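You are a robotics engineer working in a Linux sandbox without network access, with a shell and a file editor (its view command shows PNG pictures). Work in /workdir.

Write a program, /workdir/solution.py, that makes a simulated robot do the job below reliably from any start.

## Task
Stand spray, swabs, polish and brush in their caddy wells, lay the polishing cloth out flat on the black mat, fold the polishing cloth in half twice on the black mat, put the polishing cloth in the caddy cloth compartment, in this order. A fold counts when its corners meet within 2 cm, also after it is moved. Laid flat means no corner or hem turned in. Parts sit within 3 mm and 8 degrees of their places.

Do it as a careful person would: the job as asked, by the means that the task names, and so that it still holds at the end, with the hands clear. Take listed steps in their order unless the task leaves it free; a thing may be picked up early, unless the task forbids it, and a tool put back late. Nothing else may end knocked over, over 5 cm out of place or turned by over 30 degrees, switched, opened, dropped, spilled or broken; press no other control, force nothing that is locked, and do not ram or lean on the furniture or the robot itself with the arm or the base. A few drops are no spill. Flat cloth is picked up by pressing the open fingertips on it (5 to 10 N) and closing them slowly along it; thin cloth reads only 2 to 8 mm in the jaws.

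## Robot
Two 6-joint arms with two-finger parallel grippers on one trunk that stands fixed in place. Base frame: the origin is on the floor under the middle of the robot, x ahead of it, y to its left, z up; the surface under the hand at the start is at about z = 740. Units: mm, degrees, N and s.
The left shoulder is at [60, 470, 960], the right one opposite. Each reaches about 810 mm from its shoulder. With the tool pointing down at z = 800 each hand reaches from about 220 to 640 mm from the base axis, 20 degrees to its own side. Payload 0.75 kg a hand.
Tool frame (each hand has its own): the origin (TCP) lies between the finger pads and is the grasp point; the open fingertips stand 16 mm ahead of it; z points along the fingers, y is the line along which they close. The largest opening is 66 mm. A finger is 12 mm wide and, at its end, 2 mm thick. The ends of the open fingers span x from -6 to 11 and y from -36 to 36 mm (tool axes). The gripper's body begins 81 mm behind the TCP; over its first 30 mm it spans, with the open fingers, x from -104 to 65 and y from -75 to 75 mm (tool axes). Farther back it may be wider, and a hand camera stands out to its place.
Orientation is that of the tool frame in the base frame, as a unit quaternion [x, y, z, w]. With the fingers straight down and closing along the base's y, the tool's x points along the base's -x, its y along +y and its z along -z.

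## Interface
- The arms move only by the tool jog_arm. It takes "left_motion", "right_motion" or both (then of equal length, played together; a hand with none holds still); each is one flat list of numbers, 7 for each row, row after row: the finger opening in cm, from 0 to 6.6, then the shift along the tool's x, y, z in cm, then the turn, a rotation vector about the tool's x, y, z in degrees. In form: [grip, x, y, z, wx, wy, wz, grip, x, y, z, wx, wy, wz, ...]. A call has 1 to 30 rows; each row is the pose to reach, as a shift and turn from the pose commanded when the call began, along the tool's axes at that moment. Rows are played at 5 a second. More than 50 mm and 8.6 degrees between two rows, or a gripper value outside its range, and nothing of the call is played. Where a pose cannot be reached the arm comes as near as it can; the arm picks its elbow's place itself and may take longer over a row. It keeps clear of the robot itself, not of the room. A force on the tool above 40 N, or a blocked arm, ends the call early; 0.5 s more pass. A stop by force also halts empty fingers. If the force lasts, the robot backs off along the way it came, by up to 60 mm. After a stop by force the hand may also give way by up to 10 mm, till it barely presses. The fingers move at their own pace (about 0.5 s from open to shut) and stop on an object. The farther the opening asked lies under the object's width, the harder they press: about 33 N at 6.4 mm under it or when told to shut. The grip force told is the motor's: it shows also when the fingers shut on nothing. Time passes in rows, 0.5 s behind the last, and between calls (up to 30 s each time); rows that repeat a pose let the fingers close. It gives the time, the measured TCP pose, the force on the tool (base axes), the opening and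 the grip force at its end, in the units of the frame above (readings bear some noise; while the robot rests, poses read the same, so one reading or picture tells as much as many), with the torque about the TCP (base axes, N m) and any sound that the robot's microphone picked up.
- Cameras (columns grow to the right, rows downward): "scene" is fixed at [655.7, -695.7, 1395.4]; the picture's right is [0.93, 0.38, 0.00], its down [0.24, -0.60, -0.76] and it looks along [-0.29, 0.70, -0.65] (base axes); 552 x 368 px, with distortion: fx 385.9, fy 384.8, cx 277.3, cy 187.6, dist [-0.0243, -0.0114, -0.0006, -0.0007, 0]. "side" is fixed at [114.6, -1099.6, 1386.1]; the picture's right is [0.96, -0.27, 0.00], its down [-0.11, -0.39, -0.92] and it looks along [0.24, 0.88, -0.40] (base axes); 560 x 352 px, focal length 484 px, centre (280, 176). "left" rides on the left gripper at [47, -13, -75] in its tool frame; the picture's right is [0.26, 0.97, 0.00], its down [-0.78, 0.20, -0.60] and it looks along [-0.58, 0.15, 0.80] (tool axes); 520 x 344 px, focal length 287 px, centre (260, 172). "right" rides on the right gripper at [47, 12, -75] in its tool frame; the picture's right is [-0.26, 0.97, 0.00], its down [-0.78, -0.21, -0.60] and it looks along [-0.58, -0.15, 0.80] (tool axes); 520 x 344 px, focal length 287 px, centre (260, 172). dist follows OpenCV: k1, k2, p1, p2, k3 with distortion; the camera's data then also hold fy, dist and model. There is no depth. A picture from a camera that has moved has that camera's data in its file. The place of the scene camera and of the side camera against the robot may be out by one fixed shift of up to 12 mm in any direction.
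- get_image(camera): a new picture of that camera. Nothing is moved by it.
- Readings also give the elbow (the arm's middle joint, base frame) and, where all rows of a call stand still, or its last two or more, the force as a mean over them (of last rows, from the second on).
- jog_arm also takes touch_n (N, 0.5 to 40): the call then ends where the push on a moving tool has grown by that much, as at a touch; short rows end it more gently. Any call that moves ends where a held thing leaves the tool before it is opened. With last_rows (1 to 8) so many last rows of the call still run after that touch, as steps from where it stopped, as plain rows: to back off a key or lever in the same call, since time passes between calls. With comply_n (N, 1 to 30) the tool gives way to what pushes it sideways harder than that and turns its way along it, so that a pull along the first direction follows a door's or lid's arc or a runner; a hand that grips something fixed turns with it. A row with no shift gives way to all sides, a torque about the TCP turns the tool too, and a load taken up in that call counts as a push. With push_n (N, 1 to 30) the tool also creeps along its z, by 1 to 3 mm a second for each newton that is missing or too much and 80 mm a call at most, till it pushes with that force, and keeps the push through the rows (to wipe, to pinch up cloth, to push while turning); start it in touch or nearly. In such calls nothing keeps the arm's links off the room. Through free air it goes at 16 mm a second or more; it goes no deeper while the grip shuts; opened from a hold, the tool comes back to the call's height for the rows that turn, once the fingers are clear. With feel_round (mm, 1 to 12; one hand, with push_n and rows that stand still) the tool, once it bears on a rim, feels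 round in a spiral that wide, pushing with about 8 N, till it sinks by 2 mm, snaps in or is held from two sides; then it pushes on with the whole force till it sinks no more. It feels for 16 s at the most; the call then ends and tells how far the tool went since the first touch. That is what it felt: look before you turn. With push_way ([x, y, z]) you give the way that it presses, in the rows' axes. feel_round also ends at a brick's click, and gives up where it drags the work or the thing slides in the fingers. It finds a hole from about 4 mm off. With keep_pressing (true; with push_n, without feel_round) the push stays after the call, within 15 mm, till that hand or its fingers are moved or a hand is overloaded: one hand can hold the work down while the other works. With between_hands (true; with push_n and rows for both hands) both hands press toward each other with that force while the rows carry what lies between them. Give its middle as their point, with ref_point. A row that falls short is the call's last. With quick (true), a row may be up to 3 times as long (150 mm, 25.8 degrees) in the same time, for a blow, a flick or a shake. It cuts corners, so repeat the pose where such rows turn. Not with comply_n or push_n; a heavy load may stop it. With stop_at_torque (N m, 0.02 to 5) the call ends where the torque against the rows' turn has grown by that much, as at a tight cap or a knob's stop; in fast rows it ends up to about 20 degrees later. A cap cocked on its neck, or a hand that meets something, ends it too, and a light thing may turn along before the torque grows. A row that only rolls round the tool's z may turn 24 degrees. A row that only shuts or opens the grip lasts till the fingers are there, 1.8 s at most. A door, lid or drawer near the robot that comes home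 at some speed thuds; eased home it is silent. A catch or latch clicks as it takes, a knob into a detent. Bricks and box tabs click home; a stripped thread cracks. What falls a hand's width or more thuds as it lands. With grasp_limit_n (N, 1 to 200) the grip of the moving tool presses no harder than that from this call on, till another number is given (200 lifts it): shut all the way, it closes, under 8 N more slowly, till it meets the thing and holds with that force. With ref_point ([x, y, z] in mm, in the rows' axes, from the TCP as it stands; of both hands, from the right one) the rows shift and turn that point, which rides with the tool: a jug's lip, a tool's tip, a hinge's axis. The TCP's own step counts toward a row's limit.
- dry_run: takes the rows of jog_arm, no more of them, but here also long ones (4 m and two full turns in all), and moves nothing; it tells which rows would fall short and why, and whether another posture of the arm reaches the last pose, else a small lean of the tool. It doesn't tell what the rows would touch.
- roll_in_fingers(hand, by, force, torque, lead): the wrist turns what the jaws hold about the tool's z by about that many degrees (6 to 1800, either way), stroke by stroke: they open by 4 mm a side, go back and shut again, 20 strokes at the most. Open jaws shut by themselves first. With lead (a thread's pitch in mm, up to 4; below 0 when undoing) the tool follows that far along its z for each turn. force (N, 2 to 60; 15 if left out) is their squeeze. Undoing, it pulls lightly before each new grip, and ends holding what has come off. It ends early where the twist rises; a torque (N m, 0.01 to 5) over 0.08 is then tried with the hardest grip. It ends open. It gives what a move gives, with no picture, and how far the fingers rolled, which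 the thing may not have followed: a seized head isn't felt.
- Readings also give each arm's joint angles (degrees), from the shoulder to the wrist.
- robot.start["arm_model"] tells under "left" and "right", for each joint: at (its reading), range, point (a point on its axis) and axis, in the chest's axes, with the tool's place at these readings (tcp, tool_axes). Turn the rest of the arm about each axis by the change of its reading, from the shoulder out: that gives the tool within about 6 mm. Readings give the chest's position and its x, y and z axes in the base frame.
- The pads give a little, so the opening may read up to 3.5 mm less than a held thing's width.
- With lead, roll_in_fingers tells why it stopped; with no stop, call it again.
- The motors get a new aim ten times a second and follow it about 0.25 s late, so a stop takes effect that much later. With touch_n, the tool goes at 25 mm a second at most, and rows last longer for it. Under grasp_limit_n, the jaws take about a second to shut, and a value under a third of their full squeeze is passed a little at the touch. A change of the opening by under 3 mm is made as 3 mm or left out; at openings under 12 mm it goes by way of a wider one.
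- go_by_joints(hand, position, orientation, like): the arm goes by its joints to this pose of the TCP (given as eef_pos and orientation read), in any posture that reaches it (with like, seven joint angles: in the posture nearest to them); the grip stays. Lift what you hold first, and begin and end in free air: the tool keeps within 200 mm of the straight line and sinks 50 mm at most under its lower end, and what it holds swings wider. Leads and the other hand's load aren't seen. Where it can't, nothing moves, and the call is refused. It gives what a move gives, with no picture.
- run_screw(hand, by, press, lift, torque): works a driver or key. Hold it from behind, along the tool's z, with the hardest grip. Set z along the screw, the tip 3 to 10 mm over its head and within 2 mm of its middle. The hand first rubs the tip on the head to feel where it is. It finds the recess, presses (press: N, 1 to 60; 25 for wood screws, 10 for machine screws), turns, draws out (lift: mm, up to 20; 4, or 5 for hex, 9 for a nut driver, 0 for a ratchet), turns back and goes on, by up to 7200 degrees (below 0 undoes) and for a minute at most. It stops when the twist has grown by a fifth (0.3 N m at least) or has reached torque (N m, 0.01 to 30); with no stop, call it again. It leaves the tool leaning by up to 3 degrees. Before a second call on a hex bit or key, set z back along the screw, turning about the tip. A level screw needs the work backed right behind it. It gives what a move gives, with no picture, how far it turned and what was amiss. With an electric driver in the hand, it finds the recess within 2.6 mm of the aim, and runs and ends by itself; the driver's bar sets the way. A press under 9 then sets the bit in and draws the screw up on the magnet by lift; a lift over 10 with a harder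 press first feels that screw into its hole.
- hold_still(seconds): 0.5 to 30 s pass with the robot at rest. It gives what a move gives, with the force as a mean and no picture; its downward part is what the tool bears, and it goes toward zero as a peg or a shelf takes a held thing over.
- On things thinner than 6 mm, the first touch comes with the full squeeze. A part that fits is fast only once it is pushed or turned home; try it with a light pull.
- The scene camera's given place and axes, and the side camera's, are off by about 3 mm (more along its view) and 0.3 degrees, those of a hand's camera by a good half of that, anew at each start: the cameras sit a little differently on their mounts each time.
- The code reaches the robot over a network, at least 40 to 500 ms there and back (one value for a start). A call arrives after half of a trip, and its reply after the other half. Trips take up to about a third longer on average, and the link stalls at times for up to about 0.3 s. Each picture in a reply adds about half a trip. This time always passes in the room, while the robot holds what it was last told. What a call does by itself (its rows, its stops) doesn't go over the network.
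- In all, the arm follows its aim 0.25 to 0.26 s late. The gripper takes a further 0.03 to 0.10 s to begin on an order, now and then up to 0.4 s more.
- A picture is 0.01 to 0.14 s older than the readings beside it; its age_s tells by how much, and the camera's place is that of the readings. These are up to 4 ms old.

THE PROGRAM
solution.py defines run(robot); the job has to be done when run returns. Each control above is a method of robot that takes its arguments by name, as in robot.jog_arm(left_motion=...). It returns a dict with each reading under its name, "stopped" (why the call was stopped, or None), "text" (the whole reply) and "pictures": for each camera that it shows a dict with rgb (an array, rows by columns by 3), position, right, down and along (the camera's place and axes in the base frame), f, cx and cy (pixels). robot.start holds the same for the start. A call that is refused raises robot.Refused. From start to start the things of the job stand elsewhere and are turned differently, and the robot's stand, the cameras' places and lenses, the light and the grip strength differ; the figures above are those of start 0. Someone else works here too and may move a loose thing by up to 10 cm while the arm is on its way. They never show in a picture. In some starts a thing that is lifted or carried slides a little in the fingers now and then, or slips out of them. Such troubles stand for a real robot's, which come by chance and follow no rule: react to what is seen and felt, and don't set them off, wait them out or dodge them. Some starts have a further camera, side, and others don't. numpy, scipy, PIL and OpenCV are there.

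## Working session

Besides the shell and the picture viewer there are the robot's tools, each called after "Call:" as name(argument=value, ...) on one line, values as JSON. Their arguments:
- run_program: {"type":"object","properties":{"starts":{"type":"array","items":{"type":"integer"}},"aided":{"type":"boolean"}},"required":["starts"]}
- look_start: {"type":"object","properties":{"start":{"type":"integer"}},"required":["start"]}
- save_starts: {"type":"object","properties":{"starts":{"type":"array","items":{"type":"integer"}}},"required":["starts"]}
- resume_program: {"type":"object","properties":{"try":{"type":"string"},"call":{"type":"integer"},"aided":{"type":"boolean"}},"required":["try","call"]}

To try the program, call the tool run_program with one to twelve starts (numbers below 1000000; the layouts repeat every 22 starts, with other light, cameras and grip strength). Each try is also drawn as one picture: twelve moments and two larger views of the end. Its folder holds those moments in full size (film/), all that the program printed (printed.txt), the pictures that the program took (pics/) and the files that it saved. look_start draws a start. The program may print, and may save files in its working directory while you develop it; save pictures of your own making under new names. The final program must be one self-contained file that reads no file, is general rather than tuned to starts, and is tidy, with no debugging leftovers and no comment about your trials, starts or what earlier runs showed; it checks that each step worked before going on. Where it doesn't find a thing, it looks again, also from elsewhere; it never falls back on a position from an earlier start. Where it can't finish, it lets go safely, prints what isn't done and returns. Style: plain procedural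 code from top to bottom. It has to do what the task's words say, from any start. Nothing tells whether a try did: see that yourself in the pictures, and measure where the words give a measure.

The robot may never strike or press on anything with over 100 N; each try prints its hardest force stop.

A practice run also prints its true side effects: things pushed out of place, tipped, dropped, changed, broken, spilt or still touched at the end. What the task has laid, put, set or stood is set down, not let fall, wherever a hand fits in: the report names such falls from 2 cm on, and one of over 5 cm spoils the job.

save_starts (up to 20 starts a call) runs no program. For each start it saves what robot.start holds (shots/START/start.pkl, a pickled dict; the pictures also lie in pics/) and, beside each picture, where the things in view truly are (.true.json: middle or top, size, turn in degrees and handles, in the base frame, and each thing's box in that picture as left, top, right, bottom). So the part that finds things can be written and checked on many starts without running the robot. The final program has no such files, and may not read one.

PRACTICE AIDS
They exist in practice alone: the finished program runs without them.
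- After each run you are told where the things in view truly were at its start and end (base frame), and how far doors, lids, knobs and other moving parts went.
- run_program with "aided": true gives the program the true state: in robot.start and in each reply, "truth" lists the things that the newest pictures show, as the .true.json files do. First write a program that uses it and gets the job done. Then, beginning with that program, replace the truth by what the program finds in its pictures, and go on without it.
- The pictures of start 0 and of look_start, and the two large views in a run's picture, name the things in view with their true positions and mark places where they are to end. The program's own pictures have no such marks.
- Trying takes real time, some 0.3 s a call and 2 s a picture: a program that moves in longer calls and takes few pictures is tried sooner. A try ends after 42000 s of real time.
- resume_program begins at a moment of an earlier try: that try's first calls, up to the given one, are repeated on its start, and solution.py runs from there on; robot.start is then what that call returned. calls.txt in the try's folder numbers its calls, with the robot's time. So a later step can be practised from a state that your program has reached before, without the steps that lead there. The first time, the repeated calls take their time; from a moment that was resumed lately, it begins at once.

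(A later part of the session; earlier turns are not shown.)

```bash
cd /workdir && cat src/a_core.py
```

```text
"""Stands four bottles in their caddy wells, then spreads, folds and stows the polishing cloth.

Lengths are in mm and angles in radians unless a name says otherwise. Poses are true poses in the
base frame: the arms' joint offsets are estimated from the edges of the mat and the caddy.
"""
from itertools import permutations, product
from types import SimpleNamespace

import cv2
import numpy as np
from scipy.ndimage import gaussian_filter1d, map_coordinates, maximum_filter1d
from scipy.spatial.transform import Rotation

HANDS = ("left", "right")
UP = np.array([0.0, 0.0, 1.0])
TABLE = 740.0
OPEN = 66.0
TIP = 16.0
SHOULDER = {"left": np.array([60.0, 470.0, 960.0]), "right": np.array([60.0, -470.0, 960.0])}
UPPER_ARM = np.array([59.55, 0.0, 300.0])
FOREARM = 300.0
WRIST_TO_TCP = 200.0
REACH = 588.0
TRUNK_FRONT, TRUNK_SIDE, TRUNK_TOP = 226.0, 300.0, 1045.0
HAND_CAMERA = {"left": (np.array([47.0, -13.0, -75.0]), np.array([-0.577, 0.154, 0.802])),
               "right": (np.array([47.0, 13.0, -75.0]), np.array([-0.577, -0.154, 0.802]))}

MAT_HALF = np.array([235.0, 198.0])
CADDY_HALF = np.array([102.0, 142.0])
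CADDY_TOP = TABLE + 26.0
CADDY_FLOOR = TABLE + 4.0
COMPARTMENT = np.array([0.0, -40.0])
# x, y and radius of each well in the caddy's frame
WELLS = {"spray": (73.5, 99.4, 16.35), "swabs": (23.5, 99.4, 13.45),
         "polish": (-24.3, 99.4, 12.5), "brush": (-69.15, 99.4, 9.5)}

# Layout of the estimated state: per hand six joint offsets and the camera's turn and shift,
# the scene camera's turn and shift, and x, y and yaw of the mat and of the caddy.
SLOT = {"left": slice(0, 12), "right": slice(12, 24), "scene": slice(24, 30),
        "mat": slice(30, 33), "caddy": slice(33, 36)}
HAND_SIGMA = np.r_[[0.017] * 3, [0.045] * 3, [0.003] * 3, [1.5] * 3]
STATE_SIGMA = np.r_[HAND_SIGMA, HAND_SIGMA, [0.006] * 3, [7.0] * 3, [15.0, 15.0, 0.04] * 2]
JOINT_PLAY = 0.002

S = SimpleNamespace()


class Unfinished(Exception):
    """A step could not be done."""


# ---------------------------------------------------------------- geometry

def rot(vector):
    return Rotation.from_rotvec(vector).as_matrix()


def rotvec(matrix):
    return Rotation.from_matrix(matrix).as_rotvec()


def rz(a):
    return np.array([[np.cos(a), -np.sin(a), 0], [np.sin(a), np.cos(a), 0], [0, 0, 1]])


def ry(a):
    return np.array([[np.cos(a), 0, np.sin(a)], [0, 1, 0], [-np.sin(a), 0, np.cos(a)]])


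def norm(v):
    return np.linalg.norm(v, axis=-1)


def unit(v):
    return v / (norm(v)[..., None] + 1e-9)


def heading(v):
    return np.arctan2(v[1], v[0])


def direction(a):
    return np.array([np.cos(a), np.sin(a)])


def wrap(a):
    return (a + np.pi) % (2 * np.pi) - np.pi


def ramp(value, low, high):
    return np.clip((value - low) / (high - low), 0, 1)


def at(xy, z):
    xy = np.asarray(xy, float)[..., :2]
    return np.concatenate([xy, np.broadcast_to(z, xy.shape[:-1])[..., None]], -1)


def from_frame(frame, xy):
    return np.asarray(xy, float) @ rz(frame[2])[:2, :2].T + frame[:2]


def to_frame(frame, xy):
    return (np.asarray(xy, float)[..., :2] - frame[:2]) @ rz(frame[2])[:2, :2]


def frame(body):
    return S.x[SLOT[body]]


def tool_axes(yaw, lean=0.0):
    """Fingers down, leaning towards the heading yaw and closing level, across that heading."""
    return rz(yaw) @ ry(np.pi - lean)


def leaning(hand, point, yaw, lean):
    """Fingers closing across the heading yaw, then leaning away from the shoulder."""
    outward = heading(point - SHOULDER[hand])
    return rot(lean * np.array([np.sin(outward), -np.cos(outward), 0])) @ tool_axes(yaw)


def forward(hand, q):
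    upper = rz(q[0]) @ ry(q[1])
    lower = upper @ ry(q[2])
    axes = lower @ rz(q[3]) @ ry(q[4]) @ rz(q[5])
    return SHOULDER[hand] + upper @ UPPER_ARM + FOREARM * lower[:, 2] + WRIST_TO_TCP * axes[:, 2], axes


def inverse(hand, p, axes):
    wrist = p - WRIST_TO_TCP * axes[:, 2] - SHOULDER[hand]
    a, b, d = norm(UPPER_ARM), FOREARM, norm(wrist)
    slope = np.arctan2(norm(wrist[:2]), wrist[2])
    upper = slope - np.arccos(np.clip((a * a + d * d - b * b) / (2 * a * d), -1, 1))
    lower = slope + np.arccos(np.clip((b * b + d * d - a * a) / (2 * b * d), -1, 1))
    shoulder = upper - np.arctan2(UPPER_ARM[0], UPPER_ARM[2])
    rest = (rz(heading(wrist)) @ ry(lower)).T @ axes
    roll = wrap(2 * heading(rest[:, 2])) / 2
    rest = rz(-roll) @ rest
    return np.array([heading(wrist), shoulder, lower - shoulder, roll,
                     np.arctan2(rest[0, 2], rest[2, 2]), np.arctan2(rest[1, 0], rest[1, 1])])


def reachable(hand, p, axes):
    """The pose lies well inside the arm's range and away from the stretched wrist."""
    wrist = p - WRIST_TO_TCP * axes[:, 2]
    at_trunk = wrist[0] < TRUNK_FRONT and abs(wrist[1]) < TRUNK_SIDE and wrist[2] < TRUNK_TOP
    if at_trunk or not 190 < norm(wrist - SHOULDER[hand]) < REACH:
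        return False
    q = np.degrees(inverse(hand, p, axes))
    return q[1] < 66 and 10 < q[4] < 118 and abs(q[3]) < 70 and abs(q[5]) < 160


def offset_pose(hand, q, offsets, p, axes):
    """Carries a pose that rides on the hand along with a change of the joint angles q."""
    (p0, axes0), (p1, axes1) = forward(hand, q), forward(hand, q + offsets)
    turn = axes1 @ axes0.T
    return p1 + turn @ (p - p0), turn @ axes


# ---------------------------------------------------------------- moving the arms

def joints(hand):
    q = np.radians(S.reading[hand + "_joint angles"])[[0, 1, 3, 4, 5, 6]]
    return q * [-1, 1, 1, -1, 1, -1] if hand == "left" else q


def pose(hand):
    """Where the tool truly is."""
    axes = Rotation.from_quat(S.reading[hand + "_orientation"]).as_matrix()
    return offset_pose(hand, joints(hand), S.x[SLOT[hand]][:6], np.array(S.reading[hand + "_eef_pos"]), axes)


def as_read(hand, p, axes):
    return offset_pose(hand, inverse(hand, p, axes), -S.x[SLOT[hand]][:6], p, axes)


def aim(hand):
    """The true pose that the present command stands for."""
    p, axes = S.command[hand]
    return offset_pose(hand, inverse(hand, p, axes), S.x[SLOT[hand]][:6], p, axes)


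def rebase(hand, gain=1.0, turn_gain=0.0):
    """Takes a share of the tool's lag behind its command into the following moves."""
    p, axes = S.command[hand]
    read_axes = Rotation.from_quat(S.reading[hand + "_orientation"]).as_matrix()
    S.command[hand] = (p + gain * (np.array(S.reading[hand + "_eef_pos"]) - p),
                       rot(turn_gain * rotvec(read_axes @ axes.T)) @ axes)


def grip_width(hand):
    return S.reading[hand + "_grip_width"]


def play(rows, **options):
    """Plays rows of (position, axes, opening) for each hand; returns why it stopped, or None."""
    for first in range(0, max(map(len, rows.values())), 30):
        motions, last = {}, {}
        for hand, poses in rows.items():
            p0, axes0 = S.command[hand]
            motion = []
            for p, axes, opening in poses[first:first + 30]:
                p, axes = as_read(hand, p, axes)
                motion += [opening / 10, *(axes0.T @ (p - p0) / 10), *np.degrees(rotvec(axes0.T @ axes))]
                last[hand] = (p, axes), opening
            motions[hand + "_motion"] = [float(v) for v in motion]
        S.reading = S.robot.jog_arm(**motions, **options)
        for hand in rows:
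            S.command[hand], S.opening[hand] = last[hand]
            if S.reading["stopped"]:
                rebase(hand, 1.0, 1.0)
        if S.reading["stopped"]:
            return S.reading["stopped"]
    return None


def move(paths, speed=200.0, openings=None, **options):
    """Moves one or both hands in step along straight lines through lists of (position, axes)."""
    rows = {hand: [] for hand in paths}
    now = {hand: aim(hand) for hand in paths}
    for goals in zip(*paths.values()):
        goals = dict(zip(paths, goals))
        turns = {hand: rotvec(goals[hand][1] @ now[hand][1].T) for hand in paths}
        count = max(max(norm(goals[hand][0] - now[hand][0]) / (speed / 5), norm(turns[hand]) / 0.125)
                    for hand in paths)
        for hand, (p, axes) in now.items():
            opening = float((openings or {}).get(hand, S.opening[hand]))
            for s in np.linspace(0, 1, int(count) + 2)[1:]:
                rows[hand].append((p + s * (goals[hand][0] - p), rot(s * turns[hand]) @ axes, opening))
        now = goals
    return play(rows, **options)


def go(hand, p, axes=None, speed=200.0, opening=None, **options):
    axes = aim(hand)[1] if axes is None else axes
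    openings = None if opening is None else {hand: opening}
    return move({hand: [(np.asarray(p, float), axes)]}, speed, openings, **options)


def settle(goals, tolerance=1.5, tries=4):
    """Works off the joints' friction until each hand is at its (position, axes)."""
    for _ in range(tries):
        if all(norm(pose(hand)[0] - goal[0]) < tolerance for hand, goal in goals.items()):
            break
        for hand in goals:
            rebase(hand, 0.85, 0.5)
        move({hand: [goal] for hand, goal in goals.items()})


def set_grip(hand, opening, rows=3, **options):
    play({hand: [(*aim(hand), opening)] * rows}, **options)


def travel(hand, p, axes, clear, speed=200.0, opening=None):
    """Goes to a pose by way of the height clear."""
    p0, axes0 = aim(hand)
    path = [(at(p0, clear), axes0)] if p0[2] < clear - 5 else []
    path += [(at(p, clear), axes)] if p[2] < clear - 5 else []
    stopped = move({hand: path + [(p, axes)]}, speed, None if opening is None else {hand: opening})
    if not stopped:
        rebase(hand, 0.4, 0.3)
    return stopped


def park(*hands):
    """Takes the empty hands back to their own sides, high above the table, and opens them."""
    paths = {}
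    for hand in hands:
        p, axes = aim(hand)
        side = np.sign(SHOULDER[hand][1])
        inward = at(unit(SHOULDER[hand][:2] - p[:2]), 0) * 25 * (norm(SHOULDER[hand][:2] - p[:2]) > 500)
        paths[hand] = [(at(p + inward, max(p[2], TABLE + 160)), axes),
                       (np.array([330.0, side * 340, TABLE + 290]), tool_axes(-side * 0.45))]
    move(paths, openings={hand: OPEN for hand in hands})


# ---------------------------------------------------------------- cameras

def finger_free(hand, opening, shape):
    """The pixels of a hand camera that its fingers do not cover."""
    a = np.array([263 - 1.45 * opening, 107 - 0.36 * opening])
    b = np.array([263 + 1.40 * opening, 107 + 0.35 * opening])
    shut = OPEN - opening
    fingers = [[a + [8, -8], [0, np.interp(opening, [40, 66], [104, 84])], [0, 344],
                [56 + 2.9 * shut, 344], a + [9, 30]],
               [b + [0, -9], [520, 208 - 0.27 * shut], [520, 344], [371 - 1.9 * shut, 344], b + [-19, 20]]]
    free = np.ones(shape, np.float32)
    for outline in fingers:
        cv2.fillPoly(free, [np.round(outline).astype(np.int32)], 0)
    return free if hand == "left" else np.ascontiguousarray(free[:, ::-1])


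def make_view(name, picture):
    rgb = (picture["rgb"] * S.balance[name]).astype(np.float32)
    mean = rgb.mean(2) + 10
    view = SimpleNamespace(
        name=name, raw=picture["rgb"], rgb=rgb, light=mean, colourful=(rgb.max(2) - rgb.min(2)) / mean,
        warm=(rgb[..., 0] - rgb[..., 2]) / mean, free=np.ones(mean.shape, np.float32),
        f=np.array([picture["f"], picture.get("fy", picture["f"])]),
        centre=np.array([picture["cx"], picture["cy"]]) - 0.5, dist=picture.get("dist", np.zeros(5)),
        given=(np.array(picture["position"], float), Rotation.from_matrix(
            np.array([picture["right"], picture["down"], picture["along"]]).T).as_matrix()))
    if name in HANDS:
        view.q = joints(name)
        view.free = finger_free(name, grip_width(name), mean.shape)
    view.p, view.axes = camera_pose(view, S.x)
    return view


def camera_pose(view, x, play_in_joints=0.0):
    own = x[SLOT[view.name]]
    p, axes = view.given
    p, axes = p + axes @ own[-3:], axes @ rot(own[-6:-3])
    return offset_pose(view.name, view.q, own[:6] + play_in_joints, p, axes) if view.name in HANDS else (p, axes)


def project(view, points, camera=None):
    p, axes = camera or (view.p, view.axes)
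    local = (points - p) @ axes
    depth = np.maximum(local[..., 2], 1.0)
    x, y = local[..., 0] / depth, local[..., 1] / depth
    k1, k2, p1, p2, k3 = view.dist
    r = np.minimum(x * x + y * y, 1.5)
    radial = 1 + r * (k1 + r * (k2 + r * k3))
    return np.stack([x * radial + 2 * p1 * x * y + p2 * (r + 2 * x * x),
                     y * radial + p1 * (r + 2 * y * y) + 2 * p2 * x * y], -1) * view.f + view.centre


def sample(image, pixels, order=1):
    return map_coordinates(image, [pixels[..., 1], pixels[..., 0]], order=order, mode="constant")


def table_grid(centre, half, step):
    xs, ys = (np.arange(c - h, c + h + step / 2, step) for c, h in zip(centre, half))
    return np.stack(np.meshgrid(xs, ys, indexing="ij"), -1)


def view_pose(hand, target, distance, yaw=None, row=0.0):
    """The steepest reachable pose whose camera sees the target from this distance.

    row turns the line of sight from the picture's middle towards its top (radians).
    """
    place, along = HAND_CAMERA[hand]
    sight = place + distance * unit(along + row * np.array([0.78, 1.3 * -along[1], 0.6]))
    yaw = heading(target - SHOULDER[hand]) if yaw is None else yaw
    for lean in np.radians(np.arange(-24, 40, 4)):
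        axes = leaning(hand, target, yaw, lean)
        if reachable(hand, target - axes @ sight, axes):
            return target - axes @ sight, axes
    return None


# ---------------------------------------------------------------- mat, caddy and self-calibration

def outline(half, step):
    """Points on a rectangle's sides, with their outward normals."""
    points, normals = [], []
    for normal in np.array([[1.0, 0], [-1, 0], [0, 1], [0, -1]]):
        length = half @ np.abs(normal[::-1])
        for s in np.linspace(6 - length, length - 6, int(2 * length / step)):
            points.append(normal * half + s * normal[::-1])
            normals.append(normal)
    return np.array(points), np.array(normals)


def landmarks(view):
    """Edge points of mat, caddy and wells: rows of x, y, normal, z and kind (0 mat, 1 caddy, 2 well)."""
    points, normals = outline(MAT_HALF + 0.3, 10)
    rows = [np.c_[points, normals, np.full(len(points), TABLE), np.zeros(len(points))]]
    points, normals = outline(CADDY_HALF - 0.4, 7)
    wall_seen = ((to_frame(frame("caddy"), view.p) - points) * normals).sum(1) > 0
    rows.append(np.c_[points, normals, np.where(wall_seen, TABLE, CADDY_TOP), np.ones(len(points))])
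    normals = direction(np.arange(24) * np.pi / 12).T
    for name, (x, y, radius) in WELLS.items():
        if name not in S.filled:
            rows.append(np.c_[[x, y] + radius * normals, normals, np.full(24, CADDY_TOP), np.full(24, 2)])
    return np.vstack(rows if S.caddy_known else rows[:1])


def landmark_points(marks, x, shift=0.0):
    xy = marks[:, :2] + shift
    return at(np.where(marks[:, 5:] == 0, from_frame(x[SLOT["mat"]], xy), from_frame(x[SLOT["caddy"]], xy)),
              marks[:, 4])


def landmark_pixels(view, marks, x, camera):
    """The landmarks' pixels and their outward normals in the picture."""
    pixels = project(view, landmark_points(marks, x), camera)
    along = project(view, landmark_points(marks, x, marks[:, [3, 2]] * [-1, 1]), camera) - pixels
    return pixels, unit(along[:, ::-1] * [-1, 1])


def strongest_step(profiles, allowed, offsets, least):
    """Sub-pixel place of the best rising step in each profile (sampled at half pixels)."""
    rise = np.where(allowed, profiles[:, 8:-4] - profiles[:, 4:-8], 0)
    offsets = offsets[6:-6]
    peak = (rise >= np.roll(rise, 1, 1)) & (rise >= np.roll(rise, -1, 1))
    score = peak * np.minimum(rise, 3 * least + 0.2 * rise) * (1 - 0.5 * (offsets / offsets[-1]) ** 2)
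    best = score[:, 1:-1].argmax(1) + 1
    rows = np.arange(len(rise))
    a, b, c = rise[rows, best - 1], rise[rows, best], rise[rows, best + 1]
    found = (score[rows, best] > least) & (a > 0) & (c > 0)
    return found, offsets[best] + 0.5 * np.clip((a - c) / (2 * (a - 2 * b + c) - 1e-6), -0.5, 0.5)


def measure_landmarks(view, marks, x, camera, span):
    """Searches across each edge; returns which could be seen, which were found, and where."""
    pixels, normals = landmark_pixels(view, marks, x, camera)
    offsets = np.arange(-span - 3, span + 3.1, 0.5)
    lines = pixels[:, None] + normals[:, None] * offsets[:, None]
    kind = marks[:, 5:]
    red, light = sample(view.rgb[..., 0], lines), sample(view.light, lines)
    profiles = np.where(kind == 0, red, np.where(kind == 1, red - sample(view.rgb[..., 2], lines), 2 * light))
    free, grey = sample(view.free, lines) > 0.99, sample(view.colourful, lines) < 0.35
    outside = np.where(kind == 2, grey[:, 12:] & (light[:, 12:] < 190), sample(view.warm, lines)[:, 10:-2] > 0.15)
    found, shift = strongest_step(profiles, free[:, :-12] & free[:, 12:] & grey[:, :-12] & outside, offsets, 15)
    return free.all(1), found, pixels + normals * shift[:, None], normals


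def jacobian(function, x, steps):
    base = function(x)
    return base, np.array([(function(x + step) - base) / step.sum() for step in np.diag(steps)]).T


def robust_fit(residual, x, prior, covariance, noise, outlier, rounds=3):
    """Gauss-Newton fit with a Gaussian prior; returns the estimate and its covariance."""
    information = np.linalg.inv(covariance)
    steps = 0.01 * np.sqrt(np.diag(covariance))
    for _ in range(rounds):
        r, slope = jacobian(residual, x, steps)
        weighted = slope.T / (1 + (r / outlier) ** 2) / noise ** 2
        hessian = weighted @ slope + information
        x = x - np.linalg.solve(hessian, weighted @ r + information @ (x - prior))
    return x, np.linalg.inv(hessian)


def coarse_turn(view, marks):
    """The turn of a hand camera that best lays the landmarks on the picture's edges."""
    pixels, normals = landmark_pixels(view, marks, S.x, None)
    near = (np.abs(pixels - view.centre) < view.centre + 60).all(1) & (marks[:, 5] < 2)
    points, normals = landmark_points(marks, S.x)[near][::2], normals[near][::2]
    pivot = forward(view.name, view.q)[0]
    steps = np.radians(np.arange(-9, 9.1, 1.0))
    turns = np.stack(np.meshgrid(steps, steps, steps), -1).reshape(-1, 3)
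    pixels = project(view, (points - pivot) @ rot(turns) + pivot)
    colour = cv2.GaussianBlur(np.clip(view.warm, 0.1, 0.4) / 0.3, (0, 0), 2)
    grey = cv2.GaussianBlur((view.colourful < 0.3).astype(np.float32), (0, 0), 2)
    inner, outer = pixels - 3 * normals, pixels + 3 * normals
    fit = (sample(colour, outer, 0) - sample(colour, inner, 0)) * sample(grey, inner, 0) - 0.1
    score = (fit * sample(view.free, inner, 0) * sample(view.free, outer, 0)).sum(1) - 10 * norm(turns)
    turn = rot(turns[score.argmax()])
    return pivot + turn @ (view.p - pivot), turn @ view.axes


def calibrate(view):
    """Refines the state and the view's pose from the edges in it; notes which share of them fits."""
    marks = landmarks(view)
    size = len(S.x)
    prior = np.r_[S.x, np.zeros(6)]
    covariance = np.diag(np.r_[np.zeros(size), np.full(6, JOINT_PLAY ** 2)])
    covariance[:size, :size] = S.covariance
    camera, spans = (view.p, view.axes), (7, 4, 2.5)
    if view.name not in S.calibrated:
        camera, spans = coarse_turn(view, marks) if view.name in HANDS else camera, (12, 7, 4, 2.5)
    x = prior
    for span in spans:
        seen, found, pixels, normals = measure_landmarks(view, marks, x, camera, span)

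        def residual(v):
            predicted = project(view, landmark_points(marks[found], v), camera_pose(view, v, v[size:]))
            return ((predicted - pixels[found]) * normals[found]).sum(1)

        if span == 12:
            x, _ = robust_fit(residual, x, prior, covariance, 4.0, 100.0, 2)
        x, fitted = robust_fit(residual, x, prior, covariance, span / 3, span / 5)
        camera = camera_pose(view, x, x[size:])
    good = found.copy()
    good[found] = np.abs(residual(x)) < 1.0
    view.hits = [int((good & (marks[:, 5] == kind)).sum()) for kind in range(3)]
    view.expected = [int((seen & (marks[:, 5] == kind)).sum()) for kind in range(3)]
    view.surprise = (x - prior) @ np.linalg.solve(covariance, x - prior)
    view.fits = good.sum() >= max(15, 0.3 * seen.sum()) and view.surprise < 60
    if not view.fits and sum(view.expected) > 20: dbg("cal", view.name, view.hits, view.expected, view.surprise, view.fits)
    if view.fits:
        S.x, S.covariance = x[:size], fitted[:size, :size]
        view.p, view.axes = camera
        S.calibrated.add(view.name)
        if not S.caddy_known:
            balance_white(view)
    return view


def balance_white(view):
    """Takes the mat's grey as the camera's neutral colour."""
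    pixels = project(view, at(from_frame(frame("mat"), table_grid((0, 0), MAT_HALF - 15, 10)), TABLE))
    pixels = pixels[(sample(view.free, pixels) > 0.99) & (sample(view.colourful, pixels) < 0.35)]
    if len(pixels) > 50:
        grey = np.array([np.median(sample(view.rgb[..., k], pixels)) for k in range(3)])
        S.balance[view.name] = S.balance[view.name] * grey.mean() / grey


def snap(name):
    return make_view(name, S.robot.get_image(camera=name)["pictures"][name])


def look(name):
    return calibrate(snap(name))


def search_body(views, body):
    """Finds the mat or the caddy as a grey rectangle in coloured surroundings; returns pose and score."""
    step = 4.0
    grid = table_grid((500, 50), (480, 640), step)
    half, z = (MAT_HALF, TABLE) if body == "mat" else (CADDY_HALF, CADDY_TOP - 10)
    total = sum(sample(view.free * np.clip((view.colourful - 0.3) / 0.1, -1, 1), project(view, at(grid, z)))
                for view in views)
    colour = np.clip(total, -1, 1).astype(np.float32)
    offsets = table_grid((0, 0), [step * int(norm(half) / step + 8)] * 2, step)
    best = (-np.inf, None)
    for yaw in np.radians(np.arange(-30, 31, 2)):
        beyond = (np.abs(to_frame(np.array([0, 0, yaw]), offsets)) - half).max(-1)
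        kernel = 1.0 * ((beyond > 0) & (beyond < 16)) - 1.0 * ((beyond < 0) & (beyond > -16)) - 0.05 * (beyond < 0)
        score = cv2.filter2D(colour, -1, (kernel / np.abs(kernel).sum()).astype(np.float32),
                             borderType=cv2.BORDER_CONSTANT)
        i, j = np.unravel_index(score.argmax(), score.shape)
        if score[i, j] > best[0]:
            best = (score[i, j], np.r_[grid[i, j], yaw])
    return best[1], best[0]


def loosen(body, place, yaw):
    """Widens the uncertainty of a body that may have moved."""
    S.covariance[SLOT[body], SLOT[body]] += np.diag(np.array([place, place, yaw]) ** 2)


def snap_at(hand, target, distance, yaw=None, row=0.0):
    """Takes a hand's camera to where it sees the target, or a place nearer to its shoulder."""
    inward = at(unit(SHOULDER[hand][:2] - target[:2]), 0)
    for shift in (0, 40, -40, 80, -80, 120, 160, 200, 260):
        goal = view_pose(hand, target + shift * inward, distance, yaw, row)
        if goal:
            travel(hand, *goal, clear=TABLE + 170)
            break
    return snap(hand)


def find_mat():
    """Finds the mat, and calibrates the cameras on its corners."""
    views = [snap("scene")]
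    for attempt in range(2):
        S.x[SLOT["mat"]] = search_body(views, "mat")[0]
        if calibrate(views[0]).fits:
            break
        views = [snap("scene")] + [snap_at(hand, at((450, SHOULDER[hand][1] / 5), TABLE), 420) for hand in HANDS]
        park(*HANDS)
    for hand in HANDS:
        side = np.sign(SHOULDER[hand][1])
        for xy, distance, turn in (((-170, 150), 330, 0.0), ((130, 150), 400, 0.5), ((-170, 150), 260, -0.7)):
            target = at(from_frame(frame("mat"), np.multiply(xy, [1, side])), TABLE)
            calibrate(snap_at(hand, target, distance, heading(target - SHOULDER[hand]) + side * turn))
        park(hand)
        if hand not in S.calibrated:
            raise Unfinished("the black mat was not found")


def find_caddy():
    """Finds the caddy beside the mat from three places above it."""
    S.caddy_known = False
    for distance in (380, 440):
        views = [snap_at("left", at(from_frame(frame("mat"), xy), TABLE), distance, row=row)
                 for xy, row in (((-60, 260), 0.1), ((60, 350), 0.25), ((-40, 430), 0.1))]
        S.x[SLOT["caddy"]], score = search_body(views, "caddy")
        S.covariance[SLOT["caddy"]] = S.covariance[:, SLOT["caddy"]] = 0
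        loosen("caddy", 8, 0.04)
        S.caddy_known = True
        dbg("caddy", frame("caddy"), score, truth("disc") and truth("disc")["centre"])
        if sum(calibrate(view).hits[1] for view in views) > 50:
            return
        S.caddy_known = False
    raise Unfinished("the caddy was not found")


def begin(robot):
    S.robot, S.reading = robot, robot.start
    S.x, S.covariance = np.zeros(len(STATE_SIGMA)), np.diag(STATE_SIGMA ** 2)
    S.command = {hand: pose(hand) for hand in HANDS}
    S.opening = {hand: OPEN for hand in HANDS}
    S.balance = {name: np.ones(3) for name in (*HANDS, "scene")}
    S.calibrated, S.filled, S.bottles, S.caddy_known = set(), set(), {}, False
```

```bash
cd /workdir && cat dev/common.py dev/e14.py dev/tail.py dev/b.sh dev/sum.py dev/ortho.py dev/near.py; ls runs | tail -30
```

```text
import os
START=int(os.getcwd().split('start')[-1].split('_')[0]) if 'start' in os.getcwd() else 0
V={}
def mism(way=None):
    snap('scene'); t=truth('polishing')
    if not t: return ''
    c=np.array(t['own_corners']); d=lambda i,j:int(norm(c[i]-c[j]))
    out='D%d,%d,%d,%d,%d,%d top%d'%(d(0,3),d(1,2),d(0,1),d(3,2),d(0,2),d(1,3),t['top_z']-740)
    if way is not None:
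        l=np.c_[to_frame(np.r_[c[:,:2].mean(0),way],c),c[:,2]-740]; out+=' '+''.join('(%d,%d,%d)'%tuple(np.round(p)) for p in l)
    return out
def true_corner(p):
    t=truth('polishing')
    if not t: return ''
    d=norm(np.array(t['own_corners'])[:,:2]-p); return 'c%d:%d'%(d.argmin(),d.min()) if d.min()<25 else ''
def report(history,cloth,box):
    I=lambda v:','.join('%d'%round(x) for x in v); m=mism(box.yaw if cloth.share<0.56 and history[-1:] and history[-1][:4] in('fold','stow') else None); t=truth('polishing')
    dbg('SEE',(history or ['-'])[-1],'s%.2f'%cloth.share,'%dx%d'%(box.depth,box.width),'S'+I(box.sides),'d'+I(box.dents),'h%d'%box.hollow,'o%.2f'%t['lies_open'] if t else '',m,'|',np.degrees(box.yaw),to_frame(frame('mat'),cloth.middle),tcloth())
STARTS=[0,1,2,9,11,13,17,20,7,14,3,21]
def variant(k):
    V.update(inset=23,across=10,open=32,steps=11,hangs=int(k in (2,5,6)))
    V.update(slack=[2,0][k%2],stretch=[0,14][k%2],iron=[0,0,8][k%3],iron_by=22,wipe=[3,6,3][k%3],wipe_in=[50,22,30][k%3],inset2=4,open2=[42,44][k//6],
      path2=[((205,160),(140,125),(30,25),(0,18)),((215,160),(155,125),(50,25),(25,9),(0,6))][k//2%2],stow=(30,4,42)); dbg('variant',{k:V[k] for k in ('stretch','iron','wipe','open2','hangs')},len(V['path2']))
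def run(robot):
    begin(robot); variant(STARTS.index(START))
    park(*HANDS); find_mat(); find_caddy(); snap('scene')
    near={n:truth(TRUE[n]) and (np.abs(to_frame(frame('mat'),truth(TRUE[n])['centre']))<MAT_HALF+45).all() for n in BOTTLES}
    for n in BOTTLES:
        if near[n]: stand_bottle(n)
    fold_and_stow_cloth()

# ================= development harness
import pickle as _pickle, traceback as _tb, time as _time
np.set_printoptions(precision=1, suppress=True, linewidth=220)
_LOG = []; _OUT = []
def dbg(*a):
    s = f"[{len(_LOG)} t{S.reading['time_s']:.0f}] " + " ".join(f"{x:.2f}" if isinstance(x, (float, np.floating)) else str(x) for x in a)
    _OUT.append(s)
    if getattr(S, 'echo', False): print(s)
def truth(name):
    for t in getattr(S, 'truth', []):
        if t['name'].startswith(name): return t
def tcloth():
    t = truth('polishing')
    return (np.array(t['own_corners']).astype(int).tolist(), t['lies_open'], t['top_z']) if t else None
TRUE = {'spray': 'spray', 'swabs': 'swab', 'polish': 'polish b', 'brush': 'lens'}
def checkpoint(name, **extra):
    dbg('CHECKPOINT', name); _pickle.dump(({k: v for k, v in vars(S).items() if k not in ('robot', 'views')}, extra), open(f'cp_{name}.pkl', 'wb'))
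def restore(robot, path):
    st, extra = _pickle.load(open('/workdir/runs/' + path, 'rb')); vars(S).update(st); S.robot = robot; return extra
class _Proxy:
    def __init__(self, robot):
        self._r = robot; self.start = robot.start; self.Refused = robot.Refused
        S.truth = robot.start.get('truth', [])
    def __getattr__(self, name):
        def call(**kw):
            r = getattr(self._r, name)(**kw)
            if 'truth' in r: S.truth = r['truth']
            slim = dict(r); slim['pictures'] = {k: {a: b for a, b in p.items() if a != 'rgb'} for k, p in r.get('pictures', {}).items()}
            if name != 'dry_run':
                _LOG.append((name, kw, slim))
                extra = [l for l in r.get('text', '').split('\n') if l and not l.startswith(('left_', 'right_', 'chest', 'time_s', 'taken', 'stops so far', 'stopped in', 'left joints', 'right joints'))]
                if extra or r.get('stopped'): dbg('   REPLY', r.get('stopped'), extra)
            return r
        return call
_run = run
def run(robot):
    t0 = _time.time()
    try: _run(_Proxy(robot))
    except Exception:
        _OUT.append(_tb.format_exc()); print(_tb.format_exc()[-60:])
    finally:
        _OUT.append(f'real {_time.time() - t0:.0f}')
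        _pickle.dump((robot.start, _LOG, {k: v for k, v in vars(S).items() if k not in ('robot', 'views')}), open('log.pkl', 'wb')); open('dbg.txt', 'w').write('\n'.join(_OUT) + '\n')
cd /workdir; dev/build.sh src/a_core.py src/b_bottles.py src/c_see.py src/c_hands.py src/d_cloth.py dev/common.py ${1:-dev/e14.py}
"""sum.py rundirs: one line per cloth step (env X = more line kinds)"""
import sys,re,os
for d in sorted(sys.argv[1:],key=lambda d:(d.split('_')[0],int(d.split('start')[-1].strip('/')))):
    L=open(d+'/dbg.txt').read().split('\n')
    v=[l[l.index('{'):].replace("'",'').replace(': ','=').replace(', ',',') for l in L if '] variant' in l]
    out=f"== {d[5:]} {v[0] if v else ''} {L[-2]} {L[-4][-60:] if 'Error' in L[-4] or 'Unfin' in L[-4] else ''}"; on=False
    for l in L:
        l=re.sub(r'np\.float64\(([-\d.]+)\)',r'\1',l)
        if '] SEE ' in l: on=True; out+='\n '+l[1:l.index(' ')]+' '+l[l.index('SEE')+4:l.index('|')+1]
        elif on and l.startswith('[') and '] ' in l:
            w=l[l.index(']')+2:].strip()
            if w.startswith('REPLY'):
                w='LOST'+re.search(r'\((\w)',w)[1] if 'held thing left' in w else 'OOR' if 'out of reach' in w else w[6:50]
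                if not out.endswith(w+';'): out+=' '+w+';'
            elif w.startswith('corners'): out+=' '+w[w.index('pairs')+6:].replace("'",'').replace(', ',',')[:42]+';'
            elif w.split()[0] in ('shut','thick','TRY')+tuple(os.environ.get('X','').split()) or (w.startswith('shifts') and 'None' in w):
                out+=' '+w.replace(', ',',').replace('  ',' ')[:110]+';'
            elif w.startswith('wiped'): out+=' '+w[:7]+';'
    print(out)
"""ortho.py out cols 'runglob' marker[,marker] k half scale: top-down enhanced picture from the k-th hand picture(s) after a dbg marker"""
import sys,glob,re,cv2,numpy as np
sys.path.insert(0,'/workdir/dev'); from replay import *
G={'dbg':lambda *a:0}; exec(open('/workdir/src/a_core.py').read()+open('/workdir/src/c_see.py').read(),G)
out,cols,pat,markers,ks,half,scale=sys.argv[1:8]; half=float(half); scale=float(scale); tiles=[]
for d in [d for p in pat.split(',') for d in sorted(glob.glob(p),key=lambda d:int(d.split('start')[-1].split('_')[0]))]:
    text=open(d+'/dbg.txt').read(); V=None
    for marker in markers.split(','):
      for m in re.finditer(r'\[(\d+) t\d+\] '+marker,text):
        if V is None: V=list(views_of(d,G,('left','right')))
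        vs=[v for v in V if (v[0]>int(m[1]))!=('-' in ks)]; vs=[vs[int(k)] for k in ks.split(',') if int(k)<len(vs)]
        if not vs: continue
        t=next((v[3]['polishing cloth'] for v in vs if 'polishing cloth' in v[3]),None)
        c=np.array(t['centre'][:2]) if t else G['frame']('mat')[:2]
        grid=G['table_grid'](c,(half,half),1/scale)[::-1,::-1]; acc=0; ws=0
        for _,v,_,_ in vs:
            px=G['project'](v,G['at'](grid,742)); w=G['sample'](cv2.distanceTransform(np.pad(v.free,1).astype(np.uint8),cv2.DIST_L2,3)[1:-1,1:-1],px).clip(0,40)**2
            im=np.stack([G['sample'](v.rgb[...,k],px) for k in (2,1,0)],-1); m_=(G['sample'](G['cloth_colour'](v),px)>0.5)&(w>0)
            if m_.sum()>100:
                L=im.mean(2); bg=cv2.GaussianBlur(L*m_,(0,0),25*scale)/(cv2.GaussianBlur(m_*1.0,(0,0),25*scale)+1e-6); e=np.clip(170+(L/(bg+1)-1)*600,40,255); im=np.where(m_[...,None],np.stack([e,e*0.9,e*0.7],-1),im*0.6)
            acc=acc+im*w[...,None]; ws=ws+w
        im=np.ascontiguousarray((acc/(ws[...,None]+1e-6)).astype(np.uint8))
        if t:
            for i,p in enumerate(t['own_corners']):
                q=(int((c[1]+half-p[1])*scale),int((c[0]+half-p[0])*scale)); cv2.circle(im,q,2,(0,0,255),-1); cv2.putText(im,str(i),q,0,0.45,(0,0,255),1)
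        cv2.putText(im,f"{d.split('start')[-1]} {marker[-10:]} {m[1]} {t and t['lies_open']}",(4,14),0,0.5,(0,255,255),1); tiles.append(im)
cols=int(cols); tiles+=[tiles[0]*0]*(-len(tiles)%cols)
cv2.imwrite(out,np.vstack([np.hstack(tiles[i:i+cols]) for i in range(0,len(tiles),cols)]))
"""near.py out cols crop scale cam rundir:marker ... : picture of that camera taken last before each marker line"""
import sys,re,cv2,numpy as np
sys.path.insert(0,'/workdir/dev'); from replay import *
out,cols,crop,scale,cam=sys.argv[1:6]; x0,y0,x1,y1=map(int,crop.split(',')); tiles=[]
for a in sys.argv[6:]:
    d,marker=a.split(':'); _,log,_=load(d)
    for m in re.finditer(r'\[(\d+) t\d+\] (%s)(.*)'%marker,open(d+'/dbg.txt').read()):
        f=[r['pictures'][cam]['file'] for _,_,r in log[:int(m[1])] if cam in r['pictures']][-1]
        im=cv2.imread(f).astype(np.float32)[y0:y1,x0:x1]; b,g,r=np.moveaxis(im,-1,0); k=((b-r)>25)&(b>90); L=cv2.GaussianBlur(im.mean(2),(0,0),0.8)
        if k.sum()>100: e=np.clip(175+(L-np.median(L[k]))*2.5,30,255); im=np.where(k[...,None],np.stack([e,e*0.9,e*0.7],-1),im)
        im=cv2.resize(im.astype(np.uint8),None,fx=float(scale),fy=float(scale),interpolation=cv2.INTER_CUBIC if float(scale)>1 else cv2.INTER_AREA)
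        cv2.putText(im,d.split('start')[-1]+' '+(m[2]+m[3])[:24],(4,14),0,0.45,(0,255,255),1); tiles.append(im)
cols=int(cols); tiles+=[tiles[0]*0]*(-len(tiles)%cols)
cv2.imwrite(out,np.vstack([np.hstack(tiles[i:i+cols]) for i in range(0,len(tiles),cols)]))
020_start0
020_start1
020_start11
020_start12
020_start16
020_start17
020_start19
020_start2
020_start20
020_start3
020_start5
020_start9
021_start17
022_start17
023_start17
024_start17
025_start17
026_start17
027_start0
027_start1
027_start11
027_start13
027_start14
027_start17
027_start2
027_start20
027_start21
027_start3
027_start7
027_start9
```

```bash
cd /workdir && python dev/sum.py runs/027_start{1,3,7,11,14} | cut -c1-260 | head -90
```

```text
== 027_start1 {stretch=14,iron=0,wipe=6,open2=42,hangs=0} 4 real 2299 <run_path>.Unfinished: the cloth is not folded and stowed
 89 - s0.35 193x284 S135,248,219,120 d66,21,28,3 h46 o0.35 D176,159,99,218,257,133 top40 | [(0.08,,c3:3),(0.02,c0:3,c3:3),(0.01,,c3:3; shut [2.2];
 126 pull s0.73 298x297 S229,140,311,295 d12,43,12,20 h13 o0.71 D292,225,143,296,321,336 top47 | [(0.81,c3:3,c2:4),(0.1,c2:4,c1:3),(0.01,c2; shut [1.8,5.0];
 176 spread s0.98 298x309 S276,288,295,293 d8,7,4,7 h6 o0.97 D295,278,288,288,415,397 top9 | wiped 1;
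 206 smooth s0.94 299x302 S268,282,296,296 d8,1,1,11 h13 o0.93 D296,271,279,292,392,412 top10 |
 244 draw s0.97 302x301 S285,287,293,291 d7,2,2,8 h10 o0.97 D294,281,292,291,404,415 top9 | wiped 0;
 284 smooth s0.91 295x305 S272,286,293,282 d6,3,10,7 h14 o0.90 D295,269,292,279,418,384 top15 | wiped 1;
 324 smooth s0.98 300x301 S286,291,296,292 d3,4,3,7 h8 o0.97 D297,288,291,291,413,413 top7 | shut [1.6,2.4];
 367 fold1 s0.50 151x303 S144,298,137,296 d1,6,4,7 h2 o0.51 D7,3,296,294,296,295 top17 (3,149,4)(2,-148,7)(0,-148,4)(-5,147,2) | TRY 2.40 [2.8,8.6] D11,2,260,262,261,262 top62;
 422 fold2 s0.31 199x176 S166,136,141,146 d9,29,46,5 h22 o0.31 D91,95,18,50,77,109 top34 (-12,34,1)(-19,51,1)(36,-28,1)(-5,-57,1) | [(0.11,c2:6,),(0.06,,c2:6),(0.05,c1:4,)]; shut [2.2];
 466 hang s0.38 351x156 S324,49,349,21 d23,162,2,8 h43 o0.40 D157,279,116,190,344,133 top42 | [(0.39,c1:3,c2:3),(0.11,c1:3,),(0.01,c2:3,; shut [2.0];
 503 pull s0.40 322x172 S254,151,241,94 d15,310,2,21 h44 o0.42 D170,239,115,170,324,135 top40 | [(0.21,c1:5,c2:3),(0.13,c1:5,),(0.04,c2:3,; shut [7.2];
== 027_start3 {stretch=0,iron=0,wipe=6,open2=44,hangs=0} 5 real 2642 <run_path>.Unfinished: the cloth is not folded and stowed
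 91 - s0.38 196x274 S155,273,191,134 d25,9,22,5 h43 o0.38 D160,177,85,249,263,140 top45 | [(0.54,c3:3,c2:5),(0.37,c2:5,),(0.09,,c3:3; shut [2.0,2.0];
 139 spread s0.97 300x299 S255,293,296,295 d26,6,2,3 h2 o0.97 D297,245,291,281,382,404 top16 |
 168 draw s0.99 301x302 S289,288,296,295 d9,3,1,2 h2 o0.99 D293,287,287,295,415,407 top7 | shut [1.5,2.0];
 213 fold1 s0.52 161x304 S139,294,153,295 d6,4,6,9 h1 o0.52 D32,12,292,295,293,296 top18 (16,146,2)(6,-147,2)(-6,-147,1)(-16,148,1) | TRY 2.00 [1.8,2.5] D43,35,254,284,272,271 top55;
 268 fold2 s0.34 156x243 S115,215,128,185 d5,58,4,8 h5 o0.35 D141,184,38,28,165,164 top28 (-12,72,1)(22,91,1)(2,-93,1)(-13,-70,7) | [(0.16,,c1:5),(0.14,,),(0.06,c1:5,)]; LOSTl; shut [3.8];
 305 pull s0.34 152x240 S134,149,160,225 d3,7,11,39 h4 o0.35 D137,195,40,38,175,159 top26 | [(0.05,,c1:3),(0.04,c1:3,),(0.03,,)]; shut [2.5];
 349 hang s0.46 182x352 S83,298,73,349 d20,60,5,22 h25 o0.47 D182,211,163,165,49,319 top40 | [(0.22,,c1:4),(0.02,,),(0.01,,c1:4)]; shut [2.5];
 394 hang s0.51 197x350 S93,294,86,345 d15,82,6,30 h17 o0.52 D101,229,251,146,45,317 top37 | [(0.23,,c1:4),(0.02,,),(0.01,,)]; shut [2.5];
 440 hang s0.49 177x365 S83,311,62,360 d34,56,0,37 h21 o0.49 D134,215,233,150,19,329 top43 | [(0.05,,c1:4),(0.01,,c1:4),(0.01,,)]; shut [2.5];
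 485 hang s0.47 356x171 S351,85,309,62 d43,25,58,1 h25 o0.48 D143,216,213,138,5,321 top44 | [(0.03,,c1:3),(0.01,,c1:3),(0.01,,c1:3)]; shut [2.5];
 530 hang s0.47 359x164 S331,93,353,45 d17,23,45,36 h17 o0.49 D154,214,191,131,25,328 top41 | [(0.03,,c1:3),(0.01,,c1:3),(0.01,,)]; shut [2.0];
== 027_start7 {stretch=0,iron=8,wipe=3,open2=44,hangs=0} 4 real 1546 
 128 - s0.32 184x266 S140,264,193,139 d15,6,3,5 h40 o0.34 D168,172,97,245,264,128 top56 | [(0.1,,c3:2),(0.03,,),(0.02,c3:2,)]; shut [2.3];
 165 pull s0.73 278x295 S189,225,239,293 d4,14,33,17 h19 o0.71 D236,220,134,294,289,316 top36 | [(0.92,c3:3,c2:4),(0.09,,c3:3),(0.06,c2:4,; shut [1.7,1.3];
 214 spread s0.98 296x306 S284,288,292,293 d6,5,3,2 h3 o0.97 D293,288,287,285,415,401 top10 |
 255 smooth s1.00 300x306 S290,294,297,293 d8,3,1,1 h3 o1.00 D297,293,295,290,412,420 top9 | shut [1.7,1.3];
 299 fold1 s0.51 153x307 S148,296,145,302 d1,8,3,1 h3 o0.52 D6,14,295,294,299,291 top14 (4,150,4)(5,-146,7)(-8,-149,1)(-1,146,1) | TRY 1.30 [1.7,4.6] D5,17,258,263,265,257 top57;
 355 fold2 s0.27 158x160 S143,152,138,148 d13,7,13,3 h3 o0.27 D13,24,17,15,28,18 top25 (-12,3,1)(2,12,1)(12,-10,1)(-2,-5,5) | shut [7.3];
 392 stow s0.25 161x155 S125,153,140,145 d21,4,14,2 h8 o0.26 D15,22,13,13,24,18 top29 (-10,5,5)(2,11,7)(10,-10,5)(-2,-7,10) |
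== 027_start11 {stretch=0,iron=0,wipe=6,open2=42,hangs=0} 4 real 2323 <run_path>.Unfinished: the cloth is not folded and stowed
 36 - s0.36 197x289 S134,257,218,123 d17,19,27,19 h42 o0.37 D174,180,97,242,277,141 top44 | [(0.2,,c3:5),(0.15,c3:5,c2:2),(0.07,c2:2,); shut [2.5];
 73 pull s0.71 268x295 S172,243,211,289 d8,20,46,27 h13 o0.70 D202,216,142,292,287,296 top36 | [(0.22,c3:6,c2:5),(0.06,c2:5,c1:5),(0.04,c; LOSTr; shut [3.2,2.0];
 123 spread s0.95 301x297 S289,286,272,294 d8,8,4,1 h5 o0.95 D274,289,288,291,416,391 top12 |
 162 draw s0.99 302x299 S291,292,289,293 d5,3,4,2 h3 o0.98 D291,288,292,294,419,405 top9 | shut [1.5,1.8]; OOR;
 205 fold1 s0.50 150x307 S131,301,141,297 d4,13,8,0 h3 o0.51 D9,12,292,297,303,287 top17 (5,150,1)(2,-143,5)(-5,-153,1)(-2,145,1) | OOR; TRY 1.80 [2.2,24.2] D6,13,277,284,288,273 top53;
 261 fold2 s0.33 196x201 S186,175,154,147 d24,5,0,4 h27 o0.34 D115,189,29,81,164,132 top42 (2,63,4)(-20,83,2)(43,-96,1)(-24,-49,1) | [(0.1,,),(0.02,c0:3,),(0.02,,)]; shut [2.5];
 305 hang s0.35 291x157 S263,151,295,20 d19,9,6,9 h27 o0.36 D176,177,84,65,144,179 top30 | [(0.12,,c0:3),(0.03,,c0:3),(0.03,,c0:3)]; shut [0.5];
 334 pull s0.35 289x156 S264,153,287,21 d39,13,6,2 h31 o0.36 D172,171,82,70,135,176 top30 | [(0.08,c0:2,),(0.07,,c0:2),(0.04,,)]; shut [0.0];
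 363 pull s0.34 286x155 S261,152,288,22 d41,8,8,2 h32 o0.35 D167,168,81,67,132,172 top30 | [(0.13,c0:4,),(0.08,,),(0.07,,)]; shut [3.8];
 408 hang s0.26 134x281 S110,282,18,241 d0,13,0,133 h33 o0.28 D135,185,81,73,129,156 top34 | [(0.0,,c0:5),(0.0,c0:5,),(0.0,,)]; shut [7.5];
 453 hang s0.37 269x156 S232,153,246,66 d28,5,12,26 h11 o0.38 D146,111,125,209,63,226 top28 | [(0.04,,),(0.04,,c3:19),(0.03,,c2:6)]; shut [2.0];
== 027_start14 {stretch=14,iron=0,wipe=3,open2=44,hangs=0} 4 real 2594 <run_path>.Unfinished: the cloth is not folded and stowed
 94 - s0.30 159x276 S108,248,57,229 d43,17,148,2 h46 o0.32 D105,172,96,207,268,69 top47 | [(0.04,c2:5,),(0.02,c2:5,c0:4),(0.02,,)]; shut [1.9];
 129 pull s0.35 298x172 S137,109,295,195 d18,11,21,25 h27 o0.36 D161,166,118,220,284,116 top42 | [(0.45,c2:7,),(0.35,c3:3,c2:7),(0.12,,c3:3; shut [2.0,2.0]; LOSTl;
 180 spread s0.72 297x298 S294,292,147,274 d17,9,28,13 h44 o0.73 D227,292,166,295,243,387 top40 | [(0.33,c3:3,c2:7),(0.24,c2:7,c1:10),(0.19,; shut [2.7];
 218 pull s0.81 300x296 S271,290,288,157 d41,8,30,20 h5 o0.81 D203,289,189,285,233,384 top28 | [(0.65,c2:6,c1:12),(0.12,,c2:6),(0.01,,c2:; shut [2.0,2.2];
 270 spread s0.89 287x300 S281,294,257,282 d11,6,2,7 h15 o0.88 D267,265,293,266,387,385 top20 |
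 309 draw s0.98 304x300 S292,298,291,286 d9,1,4,2 h4 o0.97 D291,286,293,285,402,415 top7 | wiped 0;
 349 smooth s0.89 299x302 S270,291,292,280 d12,3,11,1 h19 o0.88 D293,267,294,278,418,381 top16 | [(0.44,c0:6,c3:3),(0.29,c1:10,c0:6),(0.21,; shut [2.2,2.7];
 400 spread s0.97 299x304 S275,298,295,296 d5,2,5,4 h15 o0.96 D293,272,298,289,410,403 top12 |
 438 draw s0.98 302x300 S289,289,292,293 d5,1,3,4 h4 o0.96 D292,285,287,290,412,404 top9 | shut [2.0,1.8];
 482 fold1 s0.50 152x304 S142,298,137,298 d2,5,11,1 h4 o0.51 D12,8,296,292,297,291 top16 (6,150,1)(3,-146,10)(-4,-148,5)(-5,145,4) | TRY 1.80 [1.8,8.2] D12,7,259,260,263,256 top59;
 538 fold2 s0.31 200x190 S147,180,138,144 d23,54,1,10 h35 o0.31 D111,95,30,84,66,138 top40 (2,33,2)(-6,63,4)(35,-23,16)(-31,-74,3) | [(0.09,,c1:6),(0.07,,c1:6),(0.05,,)]; shut [8.6,2.4]; LOSTl;
```

```bash
cd /workdir && python dev/near.py view/a.png 3 130,30,400,230 1.6 right runs/027_start1:TRY runs/027_start3:TRY runs/027_start7:TRY runs/027_start11:TRY runs/027_start14:TRY runs/026_start17:TRY; python -c "import mujoco; print(mujoco.__version__)"; nproc; free -g | head -2
```

```text
3.10.0
2
               total        used        free      shared  buff/cache   available
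Mem:               3           0           3           0           0           3
```

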